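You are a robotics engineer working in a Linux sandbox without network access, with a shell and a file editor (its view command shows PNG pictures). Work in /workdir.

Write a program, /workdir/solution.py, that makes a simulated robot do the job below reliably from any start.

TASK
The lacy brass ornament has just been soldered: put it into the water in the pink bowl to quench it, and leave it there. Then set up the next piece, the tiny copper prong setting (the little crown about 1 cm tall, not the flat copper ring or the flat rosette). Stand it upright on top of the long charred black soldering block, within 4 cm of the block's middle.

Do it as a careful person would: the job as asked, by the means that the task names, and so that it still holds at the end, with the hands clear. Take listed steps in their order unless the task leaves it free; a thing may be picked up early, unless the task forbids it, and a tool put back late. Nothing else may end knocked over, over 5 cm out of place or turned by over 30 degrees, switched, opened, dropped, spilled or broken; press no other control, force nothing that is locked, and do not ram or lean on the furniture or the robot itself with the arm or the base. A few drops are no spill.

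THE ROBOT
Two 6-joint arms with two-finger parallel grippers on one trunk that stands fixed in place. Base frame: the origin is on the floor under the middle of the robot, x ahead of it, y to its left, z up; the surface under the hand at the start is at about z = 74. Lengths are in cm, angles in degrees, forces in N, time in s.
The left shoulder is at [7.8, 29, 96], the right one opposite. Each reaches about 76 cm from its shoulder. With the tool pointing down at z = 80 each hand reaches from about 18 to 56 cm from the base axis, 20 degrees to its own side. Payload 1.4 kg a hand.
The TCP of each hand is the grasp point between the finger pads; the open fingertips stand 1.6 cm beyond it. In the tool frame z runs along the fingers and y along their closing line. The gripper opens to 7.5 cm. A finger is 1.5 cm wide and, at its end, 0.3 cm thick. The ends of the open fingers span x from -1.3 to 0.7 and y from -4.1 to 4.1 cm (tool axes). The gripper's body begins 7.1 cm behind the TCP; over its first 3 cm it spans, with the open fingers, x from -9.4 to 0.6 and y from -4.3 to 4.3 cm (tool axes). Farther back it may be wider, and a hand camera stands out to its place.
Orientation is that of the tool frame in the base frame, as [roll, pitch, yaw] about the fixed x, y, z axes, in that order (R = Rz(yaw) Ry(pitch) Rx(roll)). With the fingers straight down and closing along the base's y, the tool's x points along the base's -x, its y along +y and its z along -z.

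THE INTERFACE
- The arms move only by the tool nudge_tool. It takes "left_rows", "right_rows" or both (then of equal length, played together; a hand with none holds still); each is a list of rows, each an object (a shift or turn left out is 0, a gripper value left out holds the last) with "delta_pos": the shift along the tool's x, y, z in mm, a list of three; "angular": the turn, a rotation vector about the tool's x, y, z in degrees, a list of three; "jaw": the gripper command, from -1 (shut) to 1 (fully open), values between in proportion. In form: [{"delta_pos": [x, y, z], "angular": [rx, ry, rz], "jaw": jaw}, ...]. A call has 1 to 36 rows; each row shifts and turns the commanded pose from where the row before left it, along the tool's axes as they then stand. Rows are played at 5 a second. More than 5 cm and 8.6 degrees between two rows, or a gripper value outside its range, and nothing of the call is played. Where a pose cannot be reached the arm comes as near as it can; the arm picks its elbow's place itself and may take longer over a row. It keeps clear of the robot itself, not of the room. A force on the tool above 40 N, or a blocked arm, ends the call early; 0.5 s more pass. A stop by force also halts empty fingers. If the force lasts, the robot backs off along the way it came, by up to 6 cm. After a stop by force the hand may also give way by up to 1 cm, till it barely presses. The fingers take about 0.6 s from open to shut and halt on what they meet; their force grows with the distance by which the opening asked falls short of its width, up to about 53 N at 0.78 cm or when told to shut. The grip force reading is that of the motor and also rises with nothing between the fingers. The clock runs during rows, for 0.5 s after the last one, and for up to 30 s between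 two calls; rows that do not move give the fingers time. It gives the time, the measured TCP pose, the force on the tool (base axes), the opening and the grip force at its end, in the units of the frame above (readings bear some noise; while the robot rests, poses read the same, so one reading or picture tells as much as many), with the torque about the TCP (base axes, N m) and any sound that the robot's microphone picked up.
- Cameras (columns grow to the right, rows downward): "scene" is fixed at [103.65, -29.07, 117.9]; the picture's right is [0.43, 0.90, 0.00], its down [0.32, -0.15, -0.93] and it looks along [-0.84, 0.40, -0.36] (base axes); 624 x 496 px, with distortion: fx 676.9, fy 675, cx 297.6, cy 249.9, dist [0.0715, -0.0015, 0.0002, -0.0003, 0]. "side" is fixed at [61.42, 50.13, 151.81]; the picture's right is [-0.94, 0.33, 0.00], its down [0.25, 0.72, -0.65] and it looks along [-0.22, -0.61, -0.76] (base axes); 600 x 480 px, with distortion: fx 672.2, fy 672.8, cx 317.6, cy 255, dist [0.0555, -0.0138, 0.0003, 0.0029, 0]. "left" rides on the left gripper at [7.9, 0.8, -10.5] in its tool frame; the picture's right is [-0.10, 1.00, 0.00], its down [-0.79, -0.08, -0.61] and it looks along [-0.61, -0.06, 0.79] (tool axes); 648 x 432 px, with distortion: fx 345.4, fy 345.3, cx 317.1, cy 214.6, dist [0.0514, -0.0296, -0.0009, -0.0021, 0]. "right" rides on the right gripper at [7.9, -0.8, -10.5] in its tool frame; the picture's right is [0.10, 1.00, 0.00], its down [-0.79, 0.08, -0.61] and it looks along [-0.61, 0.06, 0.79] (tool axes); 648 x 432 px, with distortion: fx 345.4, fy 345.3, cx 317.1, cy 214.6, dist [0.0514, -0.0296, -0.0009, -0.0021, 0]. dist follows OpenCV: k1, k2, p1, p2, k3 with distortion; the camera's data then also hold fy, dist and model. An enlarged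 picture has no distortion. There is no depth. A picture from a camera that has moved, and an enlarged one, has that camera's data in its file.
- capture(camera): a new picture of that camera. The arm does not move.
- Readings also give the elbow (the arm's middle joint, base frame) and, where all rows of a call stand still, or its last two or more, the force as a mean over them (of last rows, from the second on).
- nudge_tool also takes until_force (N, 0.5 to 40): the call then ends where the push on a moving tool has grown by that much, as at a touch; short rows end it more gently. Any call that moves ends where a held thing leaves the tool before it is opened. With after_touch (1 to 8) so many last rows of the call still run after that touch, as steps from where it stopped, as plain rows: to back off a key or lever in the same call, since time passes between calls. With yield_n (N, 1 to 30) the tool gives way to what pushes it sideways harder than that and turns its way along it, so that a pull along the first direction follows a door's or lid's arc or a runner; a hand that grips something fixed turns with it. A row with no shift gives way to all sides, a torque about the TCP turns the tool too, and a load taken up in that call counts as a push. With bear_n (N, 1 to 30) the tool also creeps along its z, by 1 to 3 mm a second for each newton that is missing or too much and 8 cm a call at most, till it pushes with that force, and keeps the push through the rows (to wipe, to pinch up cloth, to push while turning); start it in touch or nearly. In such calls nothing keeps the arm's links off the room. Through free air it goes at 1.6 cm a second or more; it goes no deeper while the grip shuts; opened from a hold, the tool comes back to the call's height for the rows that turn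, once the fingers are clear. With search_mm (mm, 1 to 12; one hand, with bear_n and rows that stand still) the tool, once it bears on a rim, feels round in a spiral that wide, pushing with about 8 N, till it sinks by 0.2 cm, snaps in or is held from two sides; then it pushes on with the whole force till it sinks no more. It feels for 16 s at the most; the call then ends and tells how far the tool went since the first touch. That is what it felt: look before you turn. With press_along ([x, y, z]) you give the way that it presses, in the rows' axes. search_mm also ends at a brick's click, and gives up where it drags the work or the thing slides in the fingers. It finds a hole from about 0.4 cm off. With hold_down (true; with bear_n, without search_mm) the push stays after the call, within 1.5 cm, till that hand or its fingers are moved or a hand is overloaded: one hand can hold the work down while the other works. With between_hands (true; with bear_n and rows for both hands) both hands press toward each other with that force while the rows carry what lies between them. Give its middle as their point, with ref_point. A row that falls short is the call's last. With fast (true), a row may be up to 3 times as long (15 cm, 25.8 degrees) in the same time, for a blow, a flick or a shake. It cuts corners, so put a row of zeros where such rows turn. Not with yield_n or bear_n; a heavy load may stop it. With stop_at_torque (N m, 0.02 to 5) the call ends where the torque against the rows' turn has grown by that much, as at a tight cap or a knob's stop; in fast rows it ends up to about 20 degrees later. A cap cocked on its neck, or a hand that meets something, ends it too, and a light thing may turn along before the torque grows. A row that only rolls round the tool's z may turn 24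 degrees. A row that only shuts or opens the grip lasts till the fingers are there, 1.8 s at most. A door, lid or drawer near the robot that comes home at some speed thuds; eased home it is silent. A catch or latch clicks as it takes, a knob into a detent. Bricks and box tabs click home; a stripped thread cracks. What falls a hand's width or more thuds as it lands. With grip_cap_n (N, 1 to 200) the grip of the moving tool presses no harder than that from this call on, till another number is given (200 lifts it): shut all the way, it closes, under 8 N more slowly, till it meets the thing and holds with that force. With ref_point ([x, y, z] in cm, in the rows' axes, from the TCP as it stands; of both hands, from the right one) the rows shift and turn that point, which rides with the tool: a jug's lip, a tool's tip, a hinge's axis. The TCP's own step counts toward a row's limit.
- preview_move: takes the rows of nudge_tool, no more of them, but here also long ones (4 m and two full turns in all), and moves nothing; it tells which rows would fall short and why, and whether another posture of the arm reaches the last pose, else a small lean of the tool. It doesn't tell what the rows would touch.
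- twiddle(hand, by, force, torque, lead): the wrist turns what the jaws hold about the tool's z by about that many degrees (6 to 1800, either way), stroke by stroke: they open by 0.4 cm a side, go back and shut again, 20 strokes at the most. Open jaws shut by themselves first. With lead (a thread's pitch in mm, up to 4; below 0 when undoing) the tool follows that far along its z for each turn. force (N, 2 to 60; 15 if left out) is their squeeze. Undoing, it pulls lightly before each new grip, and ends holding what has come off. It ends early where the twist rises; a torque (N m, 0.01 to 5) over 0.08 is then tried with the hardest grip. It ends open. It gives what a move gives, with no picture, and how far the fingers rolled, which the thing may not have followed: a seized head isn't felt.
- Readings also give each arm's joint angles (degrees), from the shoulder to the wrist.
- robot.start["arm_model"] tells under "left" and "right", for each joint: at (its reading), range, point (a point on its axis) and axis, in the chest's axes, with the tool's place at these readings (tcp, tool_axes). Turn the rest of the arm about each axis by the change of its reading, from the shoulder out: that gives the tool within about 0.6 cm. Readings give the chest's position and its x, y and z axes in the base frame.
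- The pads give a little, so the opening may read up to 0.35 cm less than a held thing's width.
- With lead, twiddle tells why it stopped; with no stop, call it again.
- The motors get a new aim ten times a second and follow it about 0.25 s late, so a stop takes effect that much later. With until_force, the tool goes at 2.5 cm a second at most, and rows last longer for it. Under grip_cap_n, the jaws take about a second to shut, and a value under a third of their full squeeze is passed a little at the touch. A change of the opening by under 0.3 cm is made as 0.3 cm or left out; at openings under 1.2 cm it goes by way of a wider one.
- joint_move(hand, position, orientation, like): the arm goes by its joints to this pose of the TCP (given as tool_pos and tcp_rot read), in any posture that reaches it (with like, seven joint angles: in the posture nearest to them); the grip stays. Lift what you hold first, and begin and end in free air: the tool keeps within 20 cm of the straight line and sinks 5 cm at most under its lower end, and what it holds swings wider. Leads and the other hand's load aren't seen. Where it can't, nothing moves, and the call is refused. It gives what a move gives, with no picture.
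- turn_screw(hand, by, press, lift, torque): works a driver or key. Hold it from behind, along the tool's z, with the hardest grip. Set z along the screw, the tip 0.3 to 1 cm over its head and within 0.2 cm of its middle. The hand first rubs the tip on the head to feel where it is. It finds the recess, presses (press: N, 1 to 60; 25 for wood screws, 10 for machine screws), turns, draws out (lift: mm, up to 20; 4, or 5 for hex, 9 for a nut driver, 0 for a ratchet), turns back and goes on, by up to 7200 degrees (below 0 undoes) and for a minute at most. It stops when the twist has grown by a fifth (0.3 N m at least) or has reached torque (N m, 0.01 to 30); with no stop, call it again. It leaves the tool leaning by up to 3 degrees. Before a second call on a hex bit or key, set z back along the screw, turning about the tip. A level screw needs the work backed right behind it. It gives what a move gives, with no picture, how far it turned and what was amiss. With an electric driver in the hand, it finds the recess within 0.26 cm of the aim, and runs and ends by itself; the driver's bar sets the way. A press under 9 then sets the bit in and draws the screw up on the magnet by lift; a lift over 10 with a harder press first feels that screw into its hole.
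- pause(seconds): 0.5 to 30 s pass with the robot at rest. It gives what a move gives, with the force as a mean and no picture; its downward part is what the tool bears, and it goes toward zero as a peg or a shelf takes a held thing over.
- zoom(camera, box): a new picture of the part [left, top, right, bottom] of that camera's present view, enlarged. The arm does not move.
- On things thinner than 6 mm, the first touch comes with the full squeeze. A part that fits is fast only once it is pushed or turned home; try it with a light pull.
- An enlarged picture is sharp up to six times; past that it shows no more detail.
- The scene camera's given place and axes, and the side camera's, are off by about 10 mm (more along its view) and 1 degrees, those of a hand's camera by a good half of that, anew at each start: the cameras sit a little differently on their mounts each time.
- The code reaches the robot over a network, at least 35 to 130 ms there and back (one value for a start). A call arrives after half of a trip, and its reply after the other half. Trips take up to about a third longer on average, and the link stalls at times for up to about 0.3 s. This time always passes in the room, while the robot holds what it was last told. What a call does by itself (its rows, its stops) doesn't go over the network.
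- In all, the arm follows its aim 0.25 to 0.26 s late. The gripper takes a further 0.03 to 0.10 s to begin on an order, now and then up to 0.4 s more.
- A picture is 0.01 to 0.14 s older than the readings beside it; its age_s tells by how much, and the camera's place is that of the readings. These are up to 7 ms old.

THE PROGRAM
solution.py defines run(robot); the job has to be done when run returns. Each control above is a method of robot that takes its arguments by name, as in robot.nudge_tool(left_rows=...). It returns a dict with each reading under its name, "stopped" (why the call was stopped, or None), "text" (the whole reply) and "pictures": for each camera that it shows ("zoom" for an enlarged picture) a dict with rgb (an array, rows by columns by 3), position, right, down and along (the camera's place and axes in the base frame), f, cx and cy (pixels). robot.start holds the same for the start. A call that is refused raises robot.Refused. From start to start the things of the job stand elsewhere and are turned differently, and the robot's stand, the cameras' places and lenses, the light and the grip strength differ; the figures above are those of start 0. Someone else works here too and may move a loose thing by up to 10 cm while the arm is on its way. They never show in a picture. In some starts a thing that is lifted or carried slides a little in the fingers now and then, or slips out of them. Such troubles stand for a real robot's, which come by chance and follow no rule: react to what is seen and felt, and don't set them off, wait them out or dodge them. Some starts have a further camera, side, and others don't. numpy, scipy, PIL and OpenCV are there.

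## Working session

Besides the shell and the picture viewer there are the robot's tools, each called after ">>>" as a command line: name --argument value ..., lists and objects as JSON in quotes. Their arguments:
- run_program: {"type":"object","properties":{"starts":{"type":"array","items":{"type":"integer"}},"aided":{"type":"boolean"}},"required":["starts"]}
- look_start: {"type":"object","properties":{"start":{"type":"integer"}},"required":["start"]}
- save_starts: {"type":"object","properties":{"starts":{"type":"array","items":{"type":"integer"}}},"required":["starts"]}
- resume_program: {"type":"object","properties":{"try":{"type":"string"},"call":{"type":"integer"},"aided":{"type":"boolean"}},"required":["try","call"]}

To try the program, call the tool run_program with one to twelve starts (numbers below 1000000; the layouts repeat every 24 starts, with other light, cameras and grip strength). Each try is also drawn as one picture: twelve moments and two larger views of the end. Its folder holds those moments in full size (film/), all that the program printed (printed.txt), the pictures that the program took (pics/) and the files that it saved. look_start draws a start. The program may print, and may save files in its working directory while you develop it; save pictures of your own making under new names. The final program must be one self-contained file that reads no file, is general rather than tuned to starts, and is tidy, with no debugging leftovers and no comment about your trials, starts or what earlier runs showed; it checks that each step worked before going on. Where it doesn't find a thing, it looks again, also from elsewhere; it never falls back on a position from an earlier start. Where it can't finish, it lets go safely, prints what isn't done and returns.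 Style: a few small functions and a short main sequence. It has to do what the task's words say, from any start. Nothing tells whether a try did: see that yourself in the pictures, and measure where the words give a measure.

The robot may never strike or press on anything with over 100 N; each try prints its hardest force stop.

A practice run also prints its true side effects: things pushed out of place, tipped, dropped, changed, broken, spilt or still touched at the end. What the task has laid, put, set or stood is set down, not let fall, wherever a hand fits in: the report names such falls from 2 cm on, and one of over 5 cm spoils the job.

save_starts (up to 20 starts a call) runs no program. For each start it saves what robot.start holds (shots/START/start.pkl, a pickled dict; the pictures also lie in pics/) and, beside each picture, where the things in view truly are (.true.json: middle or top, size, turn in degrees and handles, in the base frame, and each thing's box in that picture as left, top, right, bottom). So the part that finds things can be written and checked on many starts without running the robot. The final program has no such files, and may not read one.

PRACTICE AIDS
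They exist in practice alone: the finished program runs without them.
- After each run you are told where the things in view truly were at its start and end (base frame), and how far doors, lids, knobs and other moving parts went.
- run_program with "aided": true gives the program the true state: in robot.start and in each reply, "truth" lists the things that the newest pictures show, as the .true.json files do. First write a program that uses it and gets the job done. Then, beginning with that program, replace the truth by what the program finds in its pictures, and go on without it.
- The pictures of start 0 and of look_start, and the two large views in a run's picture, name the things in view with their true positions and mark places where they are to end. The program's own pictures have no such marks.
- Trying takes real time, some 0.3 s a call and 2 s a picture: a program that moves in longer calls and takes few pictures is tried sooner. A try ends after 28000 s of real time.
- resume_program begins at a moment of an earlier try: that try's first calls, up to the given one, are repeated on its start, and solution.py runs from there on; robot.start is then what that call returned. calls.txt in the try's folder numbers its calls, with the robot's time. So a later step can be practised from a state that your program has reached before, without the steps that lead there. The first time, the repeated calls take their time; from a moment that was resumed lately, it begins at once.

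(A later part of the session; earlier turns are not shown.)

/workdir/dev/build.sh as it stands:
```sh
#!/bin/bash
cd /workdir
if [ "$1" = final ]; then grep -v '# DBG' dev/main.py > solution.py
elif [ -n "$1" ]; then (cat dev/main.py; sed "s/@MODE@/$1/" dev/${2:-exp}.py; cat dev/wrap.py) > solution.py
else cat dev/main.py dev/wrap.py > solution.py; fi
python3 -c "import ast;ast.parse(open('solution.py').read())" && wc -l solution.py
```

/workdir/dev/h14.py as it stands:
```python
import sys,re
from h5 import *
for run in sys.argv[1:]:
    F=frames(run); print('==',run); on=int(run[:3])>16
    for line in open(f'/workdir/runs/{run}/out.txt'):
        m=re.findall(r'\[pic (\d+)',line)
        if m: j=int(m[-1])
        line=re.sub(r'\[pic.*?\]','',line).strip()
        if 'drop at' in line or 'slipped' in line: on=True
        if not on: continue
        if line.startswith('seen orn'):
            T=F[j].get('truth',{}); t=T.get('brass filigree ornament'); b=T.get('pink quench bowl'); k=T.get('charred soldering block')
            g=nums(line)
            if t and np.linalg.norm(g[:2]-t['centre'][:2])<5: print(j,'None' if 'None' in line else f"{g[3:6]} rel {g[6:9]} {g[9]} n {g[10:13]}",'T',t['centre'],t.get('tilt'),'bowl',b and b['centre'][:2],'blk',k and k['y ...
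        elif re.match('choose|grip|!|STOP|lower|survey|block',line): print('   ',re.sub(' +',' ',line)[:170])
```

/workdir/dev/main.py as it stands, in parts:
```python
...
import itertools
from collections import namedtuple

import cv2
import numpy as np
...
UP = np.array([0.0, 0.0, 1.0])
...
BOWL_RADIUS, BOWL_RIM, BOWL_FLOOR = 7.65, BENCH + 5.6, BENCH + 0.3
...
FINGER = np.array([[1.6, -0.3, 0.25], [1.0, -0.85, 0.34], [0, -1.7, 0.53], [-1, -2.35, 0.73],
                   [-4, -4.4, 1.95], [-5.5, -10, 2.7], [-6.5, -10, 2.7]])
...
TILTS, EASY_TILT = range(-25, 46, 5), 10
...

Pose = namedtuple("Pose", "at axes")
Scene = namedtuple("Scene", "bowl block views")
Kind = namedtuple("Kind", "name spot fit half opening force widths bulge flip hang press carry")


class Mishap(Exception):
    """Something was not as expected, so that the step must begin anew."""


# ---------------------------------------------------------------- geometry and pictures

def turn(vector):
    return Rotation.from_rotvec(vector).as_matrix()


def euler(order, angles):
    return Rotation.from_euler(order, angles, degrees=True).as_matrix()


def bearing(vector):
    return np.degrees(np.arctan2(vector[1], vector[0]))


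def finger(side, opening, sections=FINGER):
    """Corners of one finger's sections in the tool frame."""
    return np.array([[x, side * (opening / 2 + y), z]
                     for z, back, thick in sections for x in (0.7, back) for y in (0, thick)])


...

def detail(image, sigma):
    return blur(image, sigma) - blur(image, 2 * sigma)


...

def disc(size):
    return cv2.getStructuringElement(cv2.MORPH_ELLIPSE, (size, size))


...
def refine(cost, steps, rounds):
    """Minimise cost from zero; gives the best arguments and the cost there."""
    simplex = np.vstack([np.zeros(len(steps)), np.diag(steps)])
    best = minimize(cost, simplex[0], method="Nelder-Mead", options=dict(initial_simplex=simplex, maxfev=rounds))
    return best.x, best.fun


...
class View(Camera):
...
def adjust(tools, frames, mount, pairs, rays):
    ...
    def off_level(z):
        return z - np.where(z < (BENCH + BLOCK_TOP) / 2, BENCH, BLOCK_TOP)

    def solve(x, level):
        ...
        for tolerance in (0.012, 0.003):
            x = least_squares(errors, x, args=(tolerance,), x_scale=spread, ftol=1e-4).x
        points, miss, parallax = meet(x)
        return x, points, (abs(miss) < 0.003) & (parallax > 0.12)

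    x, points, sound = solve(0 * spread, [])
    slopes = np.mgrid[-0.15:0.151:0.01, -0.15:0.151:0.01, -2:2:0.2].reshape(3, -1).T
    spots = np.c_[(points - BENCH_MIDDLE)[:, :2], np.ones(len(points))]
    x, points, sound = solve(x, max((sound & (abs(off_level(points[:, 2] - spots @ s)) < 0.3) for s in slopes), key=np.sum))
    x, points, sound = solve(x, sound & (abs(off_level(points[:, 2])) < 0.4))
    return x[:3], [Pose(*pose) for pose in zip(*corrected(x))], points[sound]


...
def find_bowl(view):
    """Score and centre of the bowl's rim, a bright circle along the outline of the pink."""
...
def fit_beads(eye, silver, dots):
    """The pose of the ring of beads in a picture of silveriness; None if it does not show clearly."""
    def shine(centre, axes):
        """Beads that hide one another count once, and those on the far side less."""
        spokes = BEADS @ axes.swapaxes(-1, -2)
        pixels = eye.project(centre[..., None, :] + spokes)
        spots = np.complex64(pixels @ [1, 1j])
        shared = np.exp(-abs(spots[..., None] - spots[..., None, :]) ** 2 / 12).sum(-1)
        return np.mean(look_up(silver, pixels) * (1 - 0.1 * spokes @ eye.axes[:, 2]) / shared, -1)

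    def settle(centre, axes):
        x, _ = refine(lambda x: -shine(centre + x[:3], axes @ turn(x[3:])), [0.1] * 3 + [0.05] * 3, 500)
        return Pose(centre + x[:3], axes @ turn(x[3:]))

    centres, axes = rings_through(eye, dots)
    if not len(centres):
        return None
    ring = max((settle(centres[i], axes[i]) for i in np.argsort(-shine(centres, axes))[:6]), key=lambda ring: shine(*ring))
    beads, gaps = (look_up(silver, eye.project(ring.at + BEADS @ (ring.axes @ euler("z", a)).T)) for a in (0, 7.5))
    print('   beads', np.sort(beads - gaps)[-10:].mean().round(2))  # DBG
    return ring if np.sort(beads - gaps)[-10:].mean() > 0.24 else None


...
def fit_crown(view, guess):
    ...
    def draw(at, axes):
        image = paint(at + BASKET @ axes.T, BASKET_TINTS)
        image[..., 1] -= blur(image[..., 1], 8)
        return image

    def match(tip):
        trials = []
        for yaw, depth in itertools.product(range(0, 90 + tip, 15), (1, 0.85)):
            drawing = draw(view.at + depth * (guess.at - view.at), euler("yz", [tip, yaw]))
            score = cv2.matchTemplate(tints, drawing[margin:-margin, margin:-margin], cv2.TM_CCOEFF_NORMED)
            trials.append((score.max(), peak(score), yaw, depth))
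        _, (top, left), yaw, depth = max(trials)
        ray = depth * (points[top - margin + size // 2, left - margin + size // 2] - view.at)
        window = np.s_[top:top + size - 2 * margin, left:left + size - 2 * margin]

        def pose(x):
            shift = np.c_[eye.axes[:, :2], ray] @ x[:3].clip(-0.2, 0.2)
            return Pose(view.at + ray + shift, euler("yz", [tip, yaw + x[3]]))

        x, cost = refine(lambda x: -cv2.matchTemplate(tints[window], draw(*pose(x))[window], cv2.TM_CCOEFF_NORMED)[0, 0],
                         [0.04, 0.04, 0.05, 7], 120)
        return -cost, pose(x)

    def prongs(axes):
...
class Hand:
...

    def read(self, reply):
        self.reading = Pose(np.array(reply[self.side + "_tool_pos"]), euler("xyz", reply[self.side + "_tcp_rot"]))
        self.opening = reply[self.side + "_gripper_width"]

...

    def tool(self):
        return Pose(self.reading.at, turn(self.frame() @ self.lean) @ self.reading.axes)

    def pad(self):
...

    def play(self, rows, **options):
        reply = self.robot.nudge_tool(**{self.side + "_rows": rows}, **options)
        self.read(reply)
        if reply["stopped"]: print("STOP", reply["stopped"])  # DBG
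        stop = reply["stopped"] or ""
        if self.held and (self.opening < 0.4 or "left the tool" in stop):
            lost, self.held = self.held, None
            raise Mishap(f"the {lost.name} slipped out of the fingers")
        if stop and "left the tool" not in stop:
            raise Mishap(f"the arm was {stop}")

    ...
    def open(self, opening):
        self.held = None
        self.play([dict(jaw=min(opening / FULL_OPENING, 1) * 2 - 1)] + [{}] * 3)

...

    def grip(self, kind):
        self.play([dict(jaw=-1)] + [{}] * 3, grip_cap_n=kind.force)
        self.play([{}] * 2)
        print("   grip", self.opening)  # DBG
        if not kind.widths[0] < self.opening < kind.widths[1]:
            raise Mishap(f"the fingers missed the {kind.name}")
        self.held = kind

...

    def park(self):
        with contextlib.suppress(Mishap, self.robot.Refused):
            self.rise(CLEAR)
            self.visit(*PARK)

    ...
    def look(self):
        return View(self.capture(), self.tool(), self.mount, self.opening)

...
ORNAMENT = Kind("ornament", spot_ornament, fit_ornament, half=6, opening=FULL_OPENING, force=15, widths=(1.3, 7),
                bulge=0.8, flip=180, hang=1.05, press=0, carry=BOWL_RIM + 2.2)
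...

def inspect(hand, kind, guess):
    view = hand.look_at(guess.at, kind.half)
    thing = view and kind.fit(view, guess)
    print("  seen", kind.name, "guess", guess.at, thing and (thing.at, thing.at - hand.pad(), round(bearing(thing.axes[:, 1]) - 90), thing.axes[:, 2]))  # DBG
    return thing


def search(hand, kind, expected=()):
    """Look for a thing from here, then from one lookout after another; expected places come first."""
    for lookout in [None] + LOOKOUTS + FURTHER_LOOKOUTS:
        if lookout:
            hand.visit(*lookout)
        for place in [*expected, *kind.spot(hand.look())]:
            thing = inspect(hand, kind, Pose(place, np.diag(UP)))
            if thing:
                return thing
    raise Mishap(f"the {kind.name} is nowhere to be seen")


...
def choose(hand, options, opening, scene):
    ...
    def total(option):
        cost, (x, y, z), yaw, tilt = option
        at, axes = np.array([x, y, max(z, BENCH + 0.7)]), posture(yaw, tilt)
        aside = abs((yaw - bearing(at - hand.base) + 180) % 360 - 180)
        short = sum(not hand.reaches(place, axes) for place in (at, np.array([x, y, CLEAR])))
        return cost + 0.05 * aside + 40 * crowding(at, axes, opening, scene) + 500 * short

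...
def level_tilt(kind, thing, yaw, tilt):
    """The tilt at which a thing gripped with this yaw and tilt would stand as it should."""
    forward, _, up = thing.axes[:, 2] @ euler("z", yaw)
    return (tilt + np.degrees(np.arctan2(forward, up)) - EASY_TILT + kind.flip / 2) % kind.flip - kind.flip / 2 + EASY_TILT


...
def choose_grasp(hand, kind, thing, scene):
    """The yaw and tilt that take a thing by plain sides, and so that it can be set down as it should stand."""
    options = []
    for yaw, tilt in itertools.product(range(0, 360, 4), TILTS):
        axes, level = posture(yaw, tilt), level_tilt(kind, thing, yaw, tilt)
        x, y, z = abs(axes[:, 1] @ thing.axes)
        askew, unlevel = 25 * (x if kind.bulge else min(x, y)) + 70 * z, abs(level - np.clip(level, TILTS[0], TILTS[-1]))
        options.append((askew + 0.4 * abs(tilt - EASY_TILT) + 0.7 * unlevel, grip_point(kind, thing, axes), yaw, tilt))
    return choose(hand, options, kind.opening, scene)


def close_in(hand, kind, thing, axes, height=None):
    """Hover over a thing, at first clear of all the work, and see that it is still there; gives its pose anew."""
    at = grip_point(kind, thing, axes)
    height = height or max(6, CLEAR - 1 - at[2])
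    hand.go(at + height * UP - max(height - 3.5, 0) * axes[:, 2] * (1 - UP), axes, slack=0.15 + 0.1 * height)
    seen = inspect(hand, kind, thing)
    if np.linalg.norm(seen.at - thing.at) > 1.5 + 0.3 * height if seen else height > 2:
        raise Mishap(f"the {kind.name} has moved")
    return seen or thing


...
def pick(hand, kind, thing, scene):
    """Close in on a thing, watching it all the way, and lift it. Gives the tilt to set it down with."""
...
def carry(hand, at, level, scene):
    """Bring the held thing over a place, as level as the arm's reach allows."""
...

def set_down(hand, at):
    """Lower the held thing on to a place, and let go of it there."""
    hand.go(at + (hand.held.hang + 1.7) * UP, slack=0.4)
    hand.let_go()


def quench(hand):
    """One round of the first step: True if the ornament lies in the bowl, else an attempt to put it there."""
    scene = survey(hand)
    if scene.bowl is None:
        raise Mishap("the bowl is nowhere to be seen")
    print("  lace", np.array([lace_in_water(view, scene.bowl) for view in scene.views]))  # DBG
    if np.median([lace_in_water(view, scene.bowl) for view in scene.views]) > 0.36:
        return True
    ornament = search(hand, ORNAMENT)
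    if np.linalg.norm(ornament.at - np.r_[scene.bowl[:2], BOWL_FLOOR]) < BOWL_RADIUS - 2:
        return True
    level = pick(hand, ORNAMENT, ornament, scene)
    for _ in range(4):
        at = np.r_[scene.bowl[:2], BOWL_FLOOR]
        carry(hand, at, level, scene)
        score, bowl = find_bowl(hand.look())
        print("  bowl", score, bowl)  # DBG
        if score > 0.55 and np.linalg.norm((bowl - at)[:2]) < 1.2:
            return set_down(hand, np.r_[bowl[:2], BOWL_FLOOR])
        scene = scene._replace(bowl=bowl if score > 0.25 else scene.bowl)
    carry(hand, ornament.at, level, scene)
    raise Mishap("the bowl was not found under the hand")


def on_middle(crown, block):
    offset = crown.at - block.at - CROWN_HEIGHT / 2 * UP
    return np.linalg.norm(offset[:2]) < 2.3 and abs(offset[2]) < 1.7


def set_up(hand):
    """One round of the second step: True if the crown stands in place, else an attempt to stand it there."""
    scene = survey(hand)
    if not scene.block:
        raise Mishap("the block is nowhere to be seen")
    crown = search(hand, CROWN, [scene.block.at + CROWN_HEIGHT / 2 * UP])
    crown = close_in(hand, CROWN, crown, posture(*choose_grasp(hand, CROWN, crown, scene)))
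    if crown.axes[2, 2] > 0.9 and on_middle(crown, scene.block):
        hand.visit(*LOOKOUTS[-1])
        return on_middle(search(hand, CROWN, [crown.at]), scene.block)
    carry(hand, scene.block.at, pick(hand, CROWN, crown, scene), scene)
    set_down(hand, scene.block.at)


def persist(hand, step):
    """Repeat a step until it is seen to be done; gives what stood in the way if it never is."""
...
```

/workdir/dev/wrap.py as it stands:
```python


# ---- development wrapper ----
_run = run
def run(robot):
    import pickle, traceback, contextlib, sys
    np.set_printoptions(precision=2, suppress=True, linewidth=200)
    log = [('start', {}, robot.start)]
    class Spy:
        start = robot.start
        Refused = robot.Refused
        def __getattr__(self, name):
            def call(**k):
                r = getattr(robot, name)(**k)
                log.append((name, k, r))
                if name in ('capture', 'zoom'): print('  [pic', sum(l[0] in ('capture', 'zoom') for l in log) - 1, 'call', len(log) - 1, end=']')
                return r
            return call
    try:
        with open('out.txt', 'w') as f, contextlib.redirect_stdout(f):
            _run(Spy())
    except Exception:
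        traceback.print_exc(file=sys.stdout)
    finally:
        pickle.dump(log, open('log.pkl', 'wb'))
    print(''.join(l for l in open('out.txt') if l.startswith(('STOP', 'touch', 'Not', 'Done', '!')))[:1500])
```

```bash
cd /workdir/dev; python3 h14.py $(ls ../runs | tail -3) | cut -c1-200
```

```text
== 025_start27
    survey right [ 8.15 -0.79 -10.75] [ 0.46 2.18 -1.23] 1608 bowl 1.3549602 [53.5 -7.12 80.19]
    block 1.0295929 [38.43 7.12 77.37] 100.50000000000001
9 [44.96 -3.94 76.58] rel [ 11.2    6.41 -20.11] -78.0 n [0.86 0.14 0.49] T [45.4, -5.4, 76.1] 60 bowl [54.0, -8.0] blk -90.0
    choose 81.1 [344 25] 83.7 crowding 0.0
10 [44.99 -3.78 76.82] rel [ 1.47  0.65 -6.86] -74.0 n [0.85 0.15 0.5 ] T [45.4, -5.4, 76.1] 60 bowl [54.0, -8.0] blk -90.0
11 [44.98 -3.91 76.87] rel [ 0.65  0.27 -4.43] -72.0 n [0.85 0.15 0.5 ] T [45.4, -5.4, 76.1] 60 bowl [54.0, -8.0] blk -90.0
12 [44.93 -3.87 76.9 ] rel [ 0.47  0.94 -2.54] -72.0 n [0.85 0.15 0.5 ] T [45.4, -5.4, 76.1] 60 bowl [54.0, -8.0] blk -90.0
    lower [79.44 78.76 78.41 78.43 78.42 78.32 78.04 77.81] err [ 0.49 -0.08 0.07] lag 1.07
13 [44.88 -3.65 76.74] rel [ 0.    1.04 -1.07] -72.0 n [0.89 0.15 0.43] T [45.5, -5.4, 76.2] 62 bowl [54.0, -8.0] blk -86.0
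    lower [79.36 79.37 79.37 79.3 79.2 78.65 78.59 78.45 78.3 78.02 77.97 77.93 77.92 77.88] err [0.53 0.27 0.32] lag 3.4
14 [45.77 -3.82 76.78] rel [ 1.2   0.23 -1.18] -71.0 n [0.77 0.1  0.63] T [45.5, -5.4, 76.2] 63 bowl [54.0, -8.0] blk -84.0
    lower [78.94 78.92 78.95 78.67 78.65 78.63 78.6 78.25 77.95 77.89 77.85 77.85] err [0.79 0.05 0.42] lag 3.23
15 [45.26 -3.4  76.79] rel [-0.34  1.29 -1.14] -62.0 n [0.96 0.19 0.22] T [45.7, -5.2, 76.1] 77 bowl [54.0, -8.0] blk -79.0
    lower [79.36 79.35 79.44 79.27 79.06 78.89 78.88 78.88 78.68 78.37 78.27 78.25] err [0.62 0.26 0.52] lag 3.29
16 [45.38 -3.41 76.86] rel [ 0.41  0.48 -1.46] -66.0 n [0.96 0.2  0.19] T [45.8, -5.2, 76.1] 79 bowl [54.0, -8.0] blk -78.0
    STOP stopped in row 1 (right hand): the held thing left the tool; the commanded pose is now the measured one
    grip 0.0
    ! the fingers missed the ornament
    survey right [ 8.15 -0.79 -10.75] [ 0.53 2.37 -1.37] 1384 bowl 1.4579793 [55.87 -7.08 80.15]
    block 1.0868349 [36.34 5.87 77.37] 111.00000000000001
24 [46.04 -2.89 75.06] rel [ 12.57   7.24 -21.4 ] -57.0 n [ 0.01 -0.01  1.  ] T [46.8, -4.3, 74.9] 0 bowl [56.3, -7.8] blk -79.0
    choose 22.4 [356 15] 63.9 crowding 0.99
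25 [46.09 -2.88 75.22] rel [ 0.63  0.74 -6.85] -59.0 n [0.01 0.01 1.  ] T [46.8, -4.3, 74.9] 0 bowl [56.3, -7.8] blk -79.0
26 [46.16 -2.93 75.21] rel [ 0.03  0.42 -4.06] -61.0 n [-0. -0.  1.] T [46.8, -4.3, 74.9] 0 bowl [56.3, -7.8] blk -79.0
27 [46.18 -2.99 75.18] rel [ 0.02  0.44 -2.17] -64.0 n [-0.01  0.    1.  ] T [46.8, -4.3, 74.9] 0 bowl [56.3, -7.8] blk -79.0
    lower [77.35 76.82 76.51 76.36 76.32 76.31 75.8 75.74 75.71 75.7 75.69 75.66 75.64 75.62 75.6 75.6 75.59 75.57] err [0.15 0.3 0.23] lag 3.26
28 [46.19 -2.94 74.98] rel [-0.1   0.45 -0.68] -66.0 n [-0. -0.  1.] T [46.8, -4.3, 74.9] 0 bowl [56.7, -7.8] blk -79.0
    lower [76.5 76.97 76.95 76.65 76.25 76. 75.83 75.8 75.82 75.79] err [ 0.24 -0.01 0.62] lag 2.89
29 [46.1  -3.26 75.18] rel [-0.19  0.59 -0.67] -67.0 n [-0.01 -0.    1.  ] T [46.8, -4.6, 74.9] 0 bowl [56.7, -7.8] blk -82.0
    lower [77.32 77.28 77.28 77.28 77.12 76.65 76.32 75.85 75.81 75.8 75.78 75.72 75.72 75.69] err [0.11 0.14 0.38] lag 3.23
30 [45.98 -3.11 75.16] rel [-0.01  0.72 -0.64] -67.0 n [-0.01  0.    1.  ] T [46.7, -4.6, 74.9] 0 bowl [56.7, -7.8] blk -82.0
    grip 4.8
    choose 5.3 [24.7 20. ] 5.3 crowding 0.0
    lower [77.22 76.85 76.33 75.93 75.6 75.46 75.47 75.41 75.41] err [-0.12 -0.06 2.5 ] lag 1.39
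    survey right [ 8.15 -0.78 -10.76] [ 0.41 2.36 -1.38] 1376 bowl 1.4344178 [56.36 -7.24 80.15]
    block 1.0532674 [36.19 5.58 77.36] 108.0
== 026_start27
    survey right [ 8.16 -0.78 -10.75] [ 0.54 2.27 -1.23] 1555 bowl 1.3784635 [53.47 -7.15 80.11]
    block 1.0240465 [38.29 7.35 77.38] 100.50000000000001
9 [45.09 -3.8  76.69] rel [ 11.3    6.52 -19.88] -82.0 n [ 0.86 -0.    0.5 ] T [45.6, -5.4, 76.1] 59 bowl [54.0, -8.0] blk -90.0
    choose 68.1 [344 20] 75.6 crowding 0.13
10 [45.1  -3.67 76.9 ] rel [ 1.57  0.75 -6.93] -80.0 n [ 0.86 -0.    0.52] T [45.6, -5.4, 76.1] 59 bowl [54.0, -8.0] blk -90.0
11 [45.28 -3.84 76.84] rel [ 0.8   0.53 -4.17] -78.0 n [ 0.85 -0.01  0.53] T [45.6, -5.4, 76.1] 59 bowl [54.0, -8.0] blk -90.0
12 [45.3  -3.87 76.78] rel [ 0.53  0.69 -2.84] -77.0 n [ 0.85 -0.    0.52] T [45.6, -5.4, 76.1] 59 bowl [54.0, -8.0] blk -90.0
    lower [79.62 79.27 78.85 78.48 78.36 78.33 78.27 77.91 77.63] err [ 0.2 -0.11 0.01] lag 1.1
13 [45.22 -3.8  76.67] rel [ 0.28  0.9  -0.96] -73.0 n [0.85 0.01 0.53] T [45.5, -5.4, 76.1] 58 bowl [54.0, -8.0] blk -88.0
    grip 4.31
    STOP stopped in row 4 (right hand): the held thing left the tool; the commanded pose is now the measured one
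    ! the ornament slipped out of the fingers
    survey right [ 8.17 -0.78 -10.74] [ 0.52 2.33 -1.12] 1332 bowl 1.4955105 [53.75 -7.57 80.15]
    block 1.0150428 [36.43 8.86 77.38] 103.50000000000001
21 [45.14 -4.31 76.36] rel [ 11.59   5.96 -19.95] -95.0 n [0.72 0.17 0.67] T [45.6, -5.9, 76.0] 48 bowl [54.3, -8.3] blk -86.0
    choose 71.1 [344 25] 73.6 crowding 0.0
22 [45.05 -4.32 76.66] rel [ 1.68  0.59 -6.24] -99.0 n [0.74 0.17 0.65] T [45.6, -5.9, 76.0] 48 bowl [54.3, -8.3] blk -86.0
23 [45.08 -4.5  76.71] rel [ 0.5   0.63 -3.97] -97.0 n [0.75 0.17 0.64] T [45.6, -5.9, 76.0] 48 bowl [54.3, -8.3] blk -86.0
24 [44.98 -4.46 76.81] rel [ 0.59  0.86 -2.55] -93.0 n [0.73 0.17 0.67] T [45.6, -5.9, 76.0] 48 bowl [54.3, -8.3] blk -86.0
    lower [79.36 79.01 78.6 78.4 78.14 77.89 77.81 77.78 77.76 77.75 77.72 77.69 77.66 77.63 77.61 77.61 77.6 ] err [0.72 0.1 0.09] lag 2.62
25 [44.92 -4.35 76.58] rel [-0.2   0.81 -1.02] -89.0 n [0.73 0.16 0.66] T [45.6, -5.9, 76.0] 48 bowl [54.3, -8.3] blk -86.0
    lower [78.42 78.52 78.56 78.4 78.12 77.85 77.81 77.74 77.7 77.65 77.62 77.55] err [0.55 0.09 0.36] lag 3.44
26 [44.78 -4.49 76.45] rel [ 0.4   0.63 -1.19] -86.0 n [0.64 0.09 0.77] T [45.4, -6.0, 75.9] 39 bowl [54.3, -8.3] blk -91.0
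    lower [78.58 78.55 78.56 78.45 78.25 77.9 77.83 77.81 77.78 77.73] err [0.54 0.17 0.78] lag 2.75
27 [44.88 -4.31 76.52] rel [ 0.55  0.83 -1.3 ] -85.0 n [0.61 0.02 0.79] T [45.4, -5.9, 75.8] 37 bowl [54.3, -8.3] blk -91.0
    lower [78.54 78.49 78.43 78.28 77.94 77.84 77.81 77.78 77.7 ] err [0.24 0.01 0.75] lag 2.36
28 [44.73 -3.29 75.37] rel [ 0.57  1.87 -2.45] -85.0 n [ 0.01 -0.01  1.  ] T [45.2, -5.1, 74.9] 0 bowl [54.3, -8.3] blk -92.0
    ! the fingers do not get to the ornament
    survey right [ 8.18 -0.77 -10.77] [ 0.54 2.48 -1.19] 1356 bowl 1.3918875 [53.75 -7.57 80.15]
    block 1.0110793 [37.32 8.9 77.38] 99.0
35 [44.84 -3.41 75.07] rel [ 10.97   7.01 -21.22] -82.0 n [ 0.01 -0.02  1.  ] T [45.2, -5.1, 74.9] 0 bowl [54.3, -8.3] blk -92.0
    choose 23.9 [344 10] 67.9 crowding 1.04
36 [44.78 -3.33 75.17] rel [ 0.94  0.68 -7.14] -88.0 n [ 0.01 -0.01  1.  ] T [45.2, -5.1, 74.9] 0 bowl [54.3, -8.3] blk -92.0
37 [44.88 -3.53 75.19] rel [ 0.13  0.36 -3.87] -90.0 n [ 0.01 -0.01  1.  ] T [45.2, -5.1, 74.9] 0 bowl [54.3, -8.3] blk -92.0
38 [44.87 -3.52 75.18] rel [ 0.16  0.79 -2.08] -90.0 n [ 0.   -0.01  1.  ] T [45.2, -5.1, 74.9] 0 bowl [54.3, -8.3] blk -92.0
    lower [77.27 76.81 76.52 76.34 76.3 76.25 76.21] err [ 0.14 -0.05 0.82] lag 1.34
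39 [44.86 -3.47 75.12] rel [ 0.07  0.83 -1.13] -90.0 n [ 0.01 -0.01  1.  ] T [45.2, -5.1, 74.9] 0 bowl [54.3, -8.3] blk -92.0
    lower [77.05 77.03 77.07 77.02 76.96 76.55 76.06 75.88 75.82 75.75 75.61 75.59 75.58 75.56 75.56] err [-0.09 0.1 0.25] lag 3.35
40 [44.81 -3.36 75.04] rel [ 0.36  0.7  -0.58] -94.0 n [ 0. -0.  1.] T [45.2, -5.1, 74.9] 0 bowl [54.4, -8.3] blk -93.0
    grip 5.92
    choose 4.8 [25.17 15. ] 4.8 crowding 0.0
    lower [76.86 76.26 76.21 75.85 75.83 75.75 75.7 75.69] err [0.24 0.16 2.76] lag 1.63
    survey right [ 8.18 -0.78 -10.8 ] [ 0.6 2.25 -1.55] 1427 bowl 1.339736 [54.4 -7.41 80.15]
    block 1.0221319 [37.55 6.44 77.38] 96.00000000000001
== 027_start16
    survey right [ 7.95 -0.67 -10.4 ] [ 3. -0.47 -3.05] 1295 bowl 1.4593395 [53.76 -8.06 80.14]
    block 0.95818675 [38.93 6.31 77.38] 99.0
9 [45.75 -6.91 76.45] rel [ 12.15   3.55 -19.91] 26.0 n [-0.99  0.13 -0.03] T [45.4, -7.9, 76.3] 92 bowl [54.0, -8.0] blk -90.0
    choose 58.8 [356 45] 71.9 crowding 0.29
10 [45.79 -7.15 76.85] rel [ 2.06  0.48 -6.14] -192.0 n [-0.98  0.19 -0.01] T [45.4, -7.9, 76.3] 92 bowl [54.0, -8.0] blk -90.0
11 [45.8  -7.05 76.77] rel [ 0.43  0.74 -4.79] -192.0 n [-0.98  0.19 -0.01] T [45.4, -7.9, 76.3] 92 bowl [54.0, -8.0] blk -90.0
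12 [45.9  -6.96 76.83] rel [ 0.23  0.78 -2.68] -198.0 n [-0.98  0.17 -0.06] T [45.4, -7.9, 76.3] 92 bowl [54.0, -8.0] blk -90.0
    lower [79.51 79.19 78.86 78.73 78.25 78.06 77.85] err [ 0.28 0.03 -0.03] lag 0.49
13 [45.95 -6.94 76.86] rel [-0.14  0.72 -0.99] -207.0 n [-0.98  0.18 -0.09] T [45.4, -7.9, 76.3] 92 bowl [54.0, -8.0] blk -90.0
    grip 5.98
    STOP stopped in row 4 (right hand): the held thing left the tool; the commanded pose is now the measured one
    ! the ornament slipped out of the fingers
    survey right [ 7.92 -0.66 -10.35] [ 2.97 -0.66 -3.27] 1319 bowl 1.4864911 [53.92 -8.23 80.14]
    block 0.9373369 [39.1 6.14 77.38] 99.0
21 [45.75 -7.41 76.48] rel [ 12.31   2.97 -19.92] -159.0 n [-1.   -0.06  0.05] T [45.5, -8.3, 76.3] 87 bowl [54.0, -8.0] blk -90.0
    choose 54.8 [ 0 45] 63.5 crowding 0.18
22 [45.82 -7.59 76.74] rel [ 1.96  0.67 -6.39] -177.0 n [-1.   -0.01  0.04] T [45.5, -8.3, 76.3] 87 bowl [54.0, -8.0] blk -90.0
23 [45.98 -7.46 76.74] rel [ 0.51  0.82 -4.45] -180.0 n [-1.   -0.04 -0.03] T [45.5, -8.3, 76.3] 87 bowl [54.0, -8.0] blk -90.0
24 [45.88 -7.42 76.69] rel [-0.03  0.72 -2.87] -168.0 n [-1.   -0.01  0.02] T [45.5, -8.3, 76.3] 87 bowl [54.0, -8.0] blk -90.0
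    lower [79.56 79.3 79.12 78.85 78.54 78.09 77.77] err [0.11 0.09 0.03] lag 0.56
25 [44.95 -7.4  76.57] rel [-1.05  0.72 -1.2 ] -133.0 n [0.97 0.19 0.12] T [45.5, -8.3, 76.3] 87 bowl [54.0, -8.0] blk -90.0
    lower [79.1 79.09 79.12 78.67 78.42 78.14 77.75 77.57] err [ 0.02 0.06 -0.04] lag 1.02
26 None T [45.4, -8.4, 76.2] 83 bowl [54.0, -8.0] blk -90.0
    grip 4.71
    choose 67.0 [24.45 15. ] 67.0 crowding 0.0
    lower [79.75 79.51 79.39 78.91 78.22 78.06 78.03 77.97 77.86 77.78] err [0.37 0.28 4.81] lag 1.63
    survey right [ 7.93 -0.67 -10.36] [ 2.9 -0.66 -3.34] 1104 bowl 1.5304962 [53.92 -8.23 80.14]
    block 0.9855554 [38.75 6.2 77.38] 97.5
```

```bash
cd /workdir; cp dev/main.py dev/main_v4.py; python3 - <<'E'
s=open('dev/main.py').read()
def rep(a,b):
    global s
    assert s.count(a)==1,(s.count(a),a)
    s=s.replace(a,b)

rep('''Pose = namedtuple("Pose", "at axes")
Scene = namedtuple("Scene", "bowl block views")
Kind = namedtuple("Kind", "name spot fit half opening force widths bulge flip hang press carry")

''','''Pose = namedtuple("Pose", "at axes")
Scene = namedtuple("Scene", "bowl block views")


class Kind(NamedTuple):
    """How a thing is found and handled."""
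    name: str
    spot: Callable  # gives its likely places in a view
    fit: Callable  # gives its pose from a close view, or None
    half: float  # half the width of such a close view
    opening: float  # of the fingers on their way to it
    force: float  # of the grip, in N
    widths: tuple  # the least and most that the fingers read when they hold it
    bulge: float  # how far its outline is off its centre
    flip: float  # the turn after which it again stands as it should
    hang: float  # how far it hangs below the pads
    press: float  # how much lower than the grip the fingers are sent, so that they feel the surface
    carry: float  # the height of its underside on the way

''')
rep('''from collections import namedtuple
''','''from collections import namedtuple
from typing import Callable, NamedTuple
''')
rep('''def turn(vector):
''','''def turn(vector):
    """The rotation matrix of a rotation vector in radians."""
''')
rep('''def detail(image, sigma):
''','''def detail(image, sigma):
    """What stands out from its surroundings at the size sigma."""
''')
rep('''    x, points, sound = solve(x, max((sound & (abs(off_level(points[:, 2] - spots @ s)) < 0.3) for s in slopes), key=np.sum))
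''','''    flat = max((sound & (abs(off_level(points[:, 2] - spots @ slope)) < 0.3) for slope in slopes), key=np.sum)
    x, points, sound = solve(x, flat)
''')
rep('''    ring = max((settle(centres[i], axes[i]) for i in np.argsort(-shine(centres, axes))[:6]), key=lambda ring: shine(*ring))
''','''    rings = [settle(centres[i], axes[i]) for i in np.argsort(-shine(centres, axes))[:6]]
    ring = max(rings, key=lambda ring: shine(*ring))
''')
rep('''        x, cost = refine(lambda x: -cv2.matchTemplate(tints[window], draw(*pose(x))[window], cv2.TM_CCOEFF_NORMED)[0, 0],
                         [0.04, 0.04, 0.05, 7], 120)
        return -cost, pose(x)
''','''        x, cost = refine(lambda x: -likeness(tints[window], draw(*pose(x))[window]).item(), [0.04, 0.04, 0.05, 7], 120)
        return -cost, pose(x)
''')
rep('''            score = cv2.matchTemplate(tints, drawing[margin:-margin, margin:-margin], cv2.TM_CCOEFF_NORMED)
''','''            score = likeness(tints, drawing[margin:-margin, margin:-margin])
''')
rep('''def disc(size):
''','''def likeness(image, pattern):
    return cv2.matchTemplate(image, pattern, cv2.TM_CCOEFF_NORMED)


def disc(size):
''')
rep('''    return (tilt + np.degrees(np.arctan2(forward, up)) - EASY_TILT + kind.flip / 2) % kind.flip - kind.flip / 2 + EASY_TILT
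''','''    return EASY_TILT + wrap(tilt + np.degrees(np.arctan2(forward, up)) - EASY_TILT, kind.flip)
''')
rep('''        aside = abs((yaw - bearing(at - hand.base) + 180) % 360 - 180)
''','''        aside = abs(wrap(yaw - bearing(at - hand.base), 360))
''')
rep('''def finger(side, opening, sections=FINGER):
''','''def wrap(angle, period):
    return (angle + period / 2) % period - period / 2


def finger(side, opening, sections=FINGER):
''')
rep('''        askew, unlevel = 25 * (x if kind.bulge else min(x, y)) + 70 * z, abs(level - np.clip(level, TILTS[0], TILTS[-1]))
''','''        askew = 25 * (x if kind.bulge else min(x, y)) + 70 * z
        unlevel = abs(level - np.clip(level, TILTS[0], TILTS[-1]))
''')
rep('''    """Look for a thing from here, then from one lookout after another; expected places come first."""
''','''    """Look for a thing from here, then from one lookout after another; expected places come first."""
    upright = np.diag(UP)  # as axes of a guess: z is likely up, and nothing is known of x and y
''')
rep('''Pose(place, np.diag(UP))''','''Pose(place, upright)''')
rep('''def inspect(hand, kind, guess):
''','''def inspect(hand, kind, guess):
    """A thing's pose from a close view of where it is guessed to be; None if it does not show there."""
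''')
rep('''    if np.linalg.norm(seen.at - thing.at) > 1.5 + 0.3 * height if seen else height > 2:
        raise Mishap(f"the {kind.name} has moved")
''','''    if not seen and height > 2:
        raise Mishap(f"the {kind.name} is gone from its place")
    if seen and np.linalg.norm(seen.at - thing.at) > 1.5 + 0.3 * height:
        raise Mishap(f"the {kind.name} has moved")
''')
rep('''def on_middle(crown, block):
''','''def on_middle(crown, block):
    """Whether the crown is on top of the block and well within 4 cm of its middle."""
''')
rep('''    set_down(hand, scene.block.at)

''','''    set_down(hand, scene.block.at)
    return False

''')
rep('''    level = pick(hand, ORNAMENT, ornament, scene)
    for _ in range(4):
        at = np.r_[scene.bowl[:2], BOWL_FLOOR]
        carry(hand, at, level, scene)
        score, bowl = find_bowl(hand.look())
        print("  bowl", score, bowl)  # DBG
        if score > 0.55 and np.linalg.norm((bowl - at)[:2]) < 1.2:
            return set_down(hand, np.r_[bowl[:2], BOWL_FLOOR])
        scene = scene._replace(bowl=bowl if score > 0.25 else scene.bowl)
    carry(hand, ornament.at, level, scene)
    raise Mishap("the bowl was not found under the hand")
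''','''    level = pick(hand, ORNAMENT, ornament, scene)
    floor = carry_over_bowl(hand, level, scene)
    if floor is None:
        carry(hand, ornament.at, level, scene)
        raise Mishap("the bowl was not found under the hand")
    set_down(hand, floor)
    return False
''')
rep('''def set_down(hand, at):
''','''def carry_over_bowl(hand, level, scene):
    """Bring the held thing over the bowl, following that if it was moved; gives the middle of its floor, or None."""
    for _ in range(4):
        carry(hand, np.r_[scene.bowl[:2], BOWL_FLOOR], level, scene)
        score, bowl = find_bowl(hand.look())
        print("  bowl", score, bowl)  # DBG
        if score > 0.55 and np.linalg.norm((bowl - scene.bowl)[:2]) < 1.2:
            return np.r_[bowl[:2], BOWL_FLOOR]
        if score > 0.25:
            scene = scene._replace(bowl=bowl)
    return None


def set_down(hand, at):
''')
rep('''    def read(self, reply):
''','''    def read(self, reply):
''')
rep('''    def tool(self):
''','''    def tool(self):
        """The tool's pose, corrected for how it leans off its readings."""
''')
rep('''    def play(self, rows, **options):
''','''    def play(self, rows, **options):
        """Play rows; it is a mishap if the arm is stopped or what it holds is lost."""
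''')
rep('''    def grip(self, kind):
''','''    def grip(self, kind):
        """Shut the fingers, and check by their opening that they hold the thing."""
''')
rep('''    def park(self):
''','''    def park(self):
        """Get out of the way, as far as that is possible."""
''')
open('dev/main.py','w').write(s)
E
dev/build.sh final; awk 'length>120{print FILENAME": "FNR": "length}' solution.py; python3 -m pyflakes solution.py 2>&1 | head; python3 -c "import solution; print('ok')"; sed -n '/^# -* the job/,$p' solution.py
```

```text
877 solution.py
python3.13: No module named pyflakes
ok
# ---------------------------------------------------------------- the job

ORNAMENT = Kind("ornament", spot_ornament, fit_ornament, half=6, opening=FULL_OPENING, force=15, widths=(1.3, 7),
                bulge=0.8, flip=180, hang=1.05, press=0, carry=BOWL_RIM + 2.2)
CROWN = Kind("crown", spot_crown, fit_crown, half=2.6, opening=3.2, force=12, widths=(0.55, 1.7),
             bulge=0, flip=360, hang=0.7, press=1.7, carry=BOWL_RIM + 1)


def survey(hand):
    """Calibrate the hand on pictures from several lookouts, and find the bowl and the block in them."""
    hand.rise(CLEAR)
    pictures, readings, frames = [], [], []
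    for lookout in LOOKOUTS:
        hand.visit(*lookout)
        if not pictures:
            hand.open(FULL_OPENING)
        pictures.append(hand.capture())
        readings.append(hand.reading)
        frames.append(hand.frame())
    hand.mount = fit_mount(pictures, hand.given_mount, hand.opening)

    def views(tools):
        return [View(picture, tool, hand.mount, hand.opening) for picture, tool in zip(pictures, tools)]

    hand.lean, tools, cloud = adjust(readings, np.array(frames), hand.mount, *match_views(views(readings)))
    seen = views(tools)
    score, bowl = max(map(find_bowl, seen), key=lambda found: found[0])
    return Scene(bowl if score > 0.6 else None, find_block(seen, cloud), seen)


def inspect(hand, kind, guess):
    """A thing's pose from a close view of where it is guessed to be; None if it does not show there."""
    view = hand.look_at(guess.at, kind.half)
    thing = view and kind.fit(view, guess)
    return thing


def search(hand, kind, expected=()):
    """Look for a thing from here, then from one lookout after another; expected places come first."""
    upright = np.diag(UP)  # as axes of a guess: z is likely up, and nothing is known of x and y
    for lookout in [None] + LOOKOUTS + FURTHER_LOOKOUTS:
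        if lookout:
            hand.visit(*lookout)
        for place in [*expected, *kind.spot(hand.look())]:
            thing = inspect(hand, kind, Pose(place, upright))
            if thing:
                return thing
    raise Mishap(f"the {kind.name} is nowhere to be seen")


def crowding(at, axes, opening, scene):
    """How far the gripper in this pose comes too near the bench, the bowl and the block."""
    sections = np.array([np.interp(np.arange(-1, 6.6, 0.75), -FINGER[:, 0], column) for column in FINGER.T]).T
    points = at + (np.vstack([finger(-1, opening, sections), finger(1, opening, sections), CAMERA]) - PAD) @ axes.T
    gaps = [points[:, 2] - BENCH]
    if scene.bowl is not None:
        inside, *outside = np.linalg.norm((np.vstack([at, points]) - scene.bowl)[:, :2], axis=1) - BOWL_RADIUS
        gaps.append(np.maximum(points[:, 2] - BOWL_RIM, np.sign(inside) * np.array(outside)))
    if scene.block:
        local = (points - scene.block.at) @ scene.block.axes
        gaps.append(np.c_[abs(local[:, :2]) - [BLOCK_LENGTH / 2, BLOCK_WIDTH / 2], local[:, 2]].max(1))
    wanted = np.minimum(1.2, 0.5 * (points[:, 2] - at[2]))
    return np.maximum(wanted - np.min(gaps, 0), 0).max()


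def choose(hand, options, opening, scene):
    """Of options (cost, place, yaw, tilt), the cheapest yaw and tilt within reach that keep the gripper clear."""
    def total(option):
        cost, (x, y, z), yaw, tilt = option
        at, axes = np.array([x, y, max(z, BENCH + 0.7)]), posture(yaw, tilt)
        aside = abs(wrap(yaw - bearing(at - hand.base), 360))
        short = sum(not hand.reaches(place, axes) for place in (at, np.array([x, y, CLEAR])))
        return cost + 0.05 * aside + 40 * crowding(at, axes, opening, scene) + 500 * short

    best = min(options, key=total)
    return best[2:]


def level_tilt(kind, thing, yaw, tilt):
    """The tilt at which a thing gripped with this yaw and tilt would stand as it should."""
    forward, _, up = thing.axes[:, 2] @ euler("z", yaw)
    return EASY_TILT + wrap(tilt + np.degrees(np.arctan2(forward, up)) - EASY_TILT, kind.flip)


def grip_point(kind, thing, axes):
    """Where the pads take a thing: midway between its sides and above its centre, more so if it is on edge."""
    leaves, _, normal = thing.axes.T
    return thing.at + 0.25 * UP + kind.bulge * (leaves @ axes[:, 1] * axes[:, 1] + UP - normal[2] * normal)


def choose_grasp(hand, kind, thing, scene):
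    """The yaw and tilt that take a thing by plain sides, and so that it can be set down as it should stand."""
    options = []
    for yaw, tilt in itertools.product(range(0, 360, 4), TILTS):
        axes, level = posture(yaw, tilt), level_tilt(kind, thing, yaw, tilt)
        x, y, z = abs(axes[:, 1] @ thing.axes)
        askew = 25 * (x if kind.bulge else min(x, y)) + 70 * z
        unlevel = abs(level - np.clip(level, TILTS[0], TILTS[-1]))
        options.append((askew + 0.4 * abs(tilt - EASY_TILT) + 0.7 * unlevel, grip_point(kind, thing, axes), yaw, tilt))
    return choose(hand, options, kind.opening, scene)


def close_in(hand, kind, thing, axes, height=None):
    """Hover over a thing, at first clear of all the work, and see that it is still there; gives its pose anew."""
    at = grip_point(kind, thing, axes)
    height = height or max(6, CLEAR - 1 - at[2])
    hand.go(at + height * UP - max(height - 3.5, 0) * axes[:, 2] * (1 - UP), axes, slack=0.15 + 0.1 * height)
    seen = inspect(hand, kind, thing)
    if not seen and height > 2:
        raise Mishap(f"the {kind.name} is gone from its place")
    if seen and np.linalg.norm(seen.at - thing.at) > 1.5 + 0.3 * height:
        raise Mishap(f"the {kind.name} has moved")
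    return seen or thing


def lift(hand, bowl):
    """Lift the held thing, drawing it out from under the bowl's rim if it lay beside the bowl."""
    at = np.r_[hand.pad()[:2], hand.held.carry + hand.held.hang]
    if bowl is not None:
        distance = np.linalg.norm((at - bowl)[:2])
        if -1 < distance - BOWL_RADIUS < 0.55 * hand.held.half:
            at[:2] = bowl[:2] + (at - bowl)[:2] * (BOWL_RADIUS + 0.55 * hand.held.half) / distance
    hand.go(at)


def pick(hand, kind, thing, scene):
    """Close in on a thing, watching it all the way, and lift it. Gives the tilt to set it down with."""
    yaw, tilt = choose_grasp(hand, kind, thing, scene)
    axes, drift = posture(yaw, tilt), np.zeros(3)
    hand.open(kind.opening)
    for height in (None, 3.5, 1.8):
        thing = close_in(hand, kind, thing, axes, height)
    for slack in (0.42, 0.42, 0.6, 0.9):
        at = grip_point(kind, thing, axes) - drift
        hand.go(at + 1.8 * UP, slack=0.6)
        hand.lower(at - kind.press * UP)
        thing = inspect(hand, kind, thing) or thing
        miss = hand.pad() - grip_point(kind, thing, axes)
        if np.linalg.norm(miss) < slack:
            hand.grip(kind._replace(hang=kind.hang + kind.half / 2 * np.hypot(*thing.axes[:2, 2])))
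            lift(hand, scene.bowl)
            return level_tilt(kind, thing, yaw, tilt)
        drift = 0.7 * np.clip(hand.pad() - at, -1, 1) * (1 - UP)
    raise Mishap(f"the fingers do not get to the {kind.name}")


def carry(hand, at, level, scene):
    """Bring the held thing over a place, as level as the arm's reach allows."""
    options = [(abs(tilt - level), at + hand.held.hang * UP, bearing(at - hand.base) + angle, tilt)
               for angle in range(-75, 76, 15) for tilt in [*TILTS, np.clip(level, TILTS[0], TILTS[-1])]]
    axes = posture(*choose(hand, options, hand.opening + 1.8, scene))
    hand.go(np.r_[at[:2], hand.held.carry + hand.held.hang], axes)


def carry_over_bowl(hand, level, scene):
    """Bring the held thing over the bowl, following that if it was moved; gives the middle of its floor, or None."""
    for _ in range(4):
        carry(hand, np.r_[scene.bowl[:2], BOWL_FLOOR], level, scene)
        score, bowl = find_bowl(hand.look())
        if score > 0.55 and np.linalg.norm((bowl - scene.bowl)[:2]) < 1.2:
            return np.r_[bowl[:2], BOWL_FLOOR]
        if score > 0.25:
            scene = scene._replace(bowl=bowl)
    return None


def set_down(hand, at):
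    """Lower the held thing on to a place, and let go of it there."""
    hand.go(at + (hand.held.hang + 1.7) * UP, slack=0.4)
    hand.let_go()


def quench(hand):
    """One round of the first step: True if the ornament lies in the bowl, else an attempt to put it there."""
    scene = survey(hand)
    if scene.bowl is None:
        raise Mishap("the bowl is nowhere to be seen")
    if np.median([lace_in_water(view, scene.bowl) for view in scene.views]) > 0.36:
        return True
    ornament = search(hand, ORNAMENT)
    if np.linalg.norm(ornament.at - np.r_[scene.bowl[:2], BOWL_FLOOR]) < BOWL_RADIUS - 2:
        return True
    level = pick(hand, ORNAMENT, ornament, scene)
    floor = carry_over_bowl(hand, level, scene)
    if floor is None:
        carry(hand, ornament.at, level, scene)
        raise Mishap("the bowl was not found under the hand")
    set_down(hand, floor)
    return False


def on_middle(crown, block):
    """Whether the crown is on top of the block and well within 4 cm of its middle."""
    offset = crown.at - block.at - CROWN_HEIGHT / 2 * UP
    return np.linalg.norm(offset[:2]) < 2.3 and abs(offset[2]) < 1.7


def set_up(hand):
    """One round of the second step: True if the crown stands in place, else an attempt to stand it there."""
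    scene = survey(hand)
    if not scene.block:
        raise Mishap("the block is nowhere to be seen")
    crown = search(hand, CROWN, [scene.block.at + CROWN_HEIGHT / 2 * UP])
    crown = close_in(hand, CROWN, crown, posture(*choose_grasp(hand, CROWN, crown, scene)))
    if crown.axes[2, 2] > 0.9 and on_middle(crown, scene.block):
        hand.visit(*LOOKOUTS[-1])
        return on_middle(search(hand, CROWN, [crown.at]), scene.block)
    carry(hand, scene.block.at, pick(hand, CROWN, crown, scene), scene)
    set_down(hand, scene.block.at)
    return False


def persist(hand, step):
    """Repeat a step until it is seen to be done; gives what stood in the way if it never is."""
    trouble = "it did not stay in place"
    for _ in range(ROUNDS):
        try:
            if step(hand):
                return None
        except (Mishap, hand.robot.Refused) as mishap:
            trouble = mishap
            with contextlib.suppress(Mishap, hand.robot.Refused):
                hand.let_go()
    return trouble


def run(robot):
    left, right = Hand(robot, "left"), Hand(robot, "right")
    left.park()
    trouble = persist(right, quench)
    right.park()
    if trouble:
        print(f"Not done: the ornament is not quenched ({trouble}), so the crown is not set up either.")
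        return
    trouble = persist(left, set_up)
    if trouble:
        left.park()
        print(f"Not done: the ornament is quenched, but the crown is not set up ({trouble}).")
        return
    print("Done: the ornament lies in the water and the crown stands on the block.")
```

```bash
cd /workdir; sed -i '/look_at.*# DBG/d' dev/main.py; cat > dev/fin.py <<'E'
s=''.join(l for l in open('/workdir/dev/main.py') if '# DBG' not in l)
for a,b in [("    thing = view and kind.fit(view, guess)\n    return thing\n","    return view and kind.fit(view, guess)\n"),
            ("    best = min(options, key=total)\n    return best[2:]\n","    return min(options, key=total)[2:]\n")]:
    assert a in s; s=s.replace(a,b)
open('/workdir/solution.py','w').write(s)
E
sed -i "s|grep -v '# DBG' dev/main.py > solution.py|python3 dev/fin.py|" dev/build.sh; dev/build.sh final; grep -c DBG solution.py; python3 - <<'E'
import ast,re
src=open('/workdir/solution.py').read(); t=ast.parse(src)
names=[n.name for n in ast.walk(t) if isinstance(n,(ast.FunctionDef,ast.ClassDef))]+[n.id for n in ast.walk(t) if isinstance(n,ast.Name) and isinstance(n.ctx,ast.Store)]
print([n for n in set(names) if len(re.findall(r'\b'+n+r'\b',src))<2])
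E
```

```text
875 solution.py
0
['run']
```

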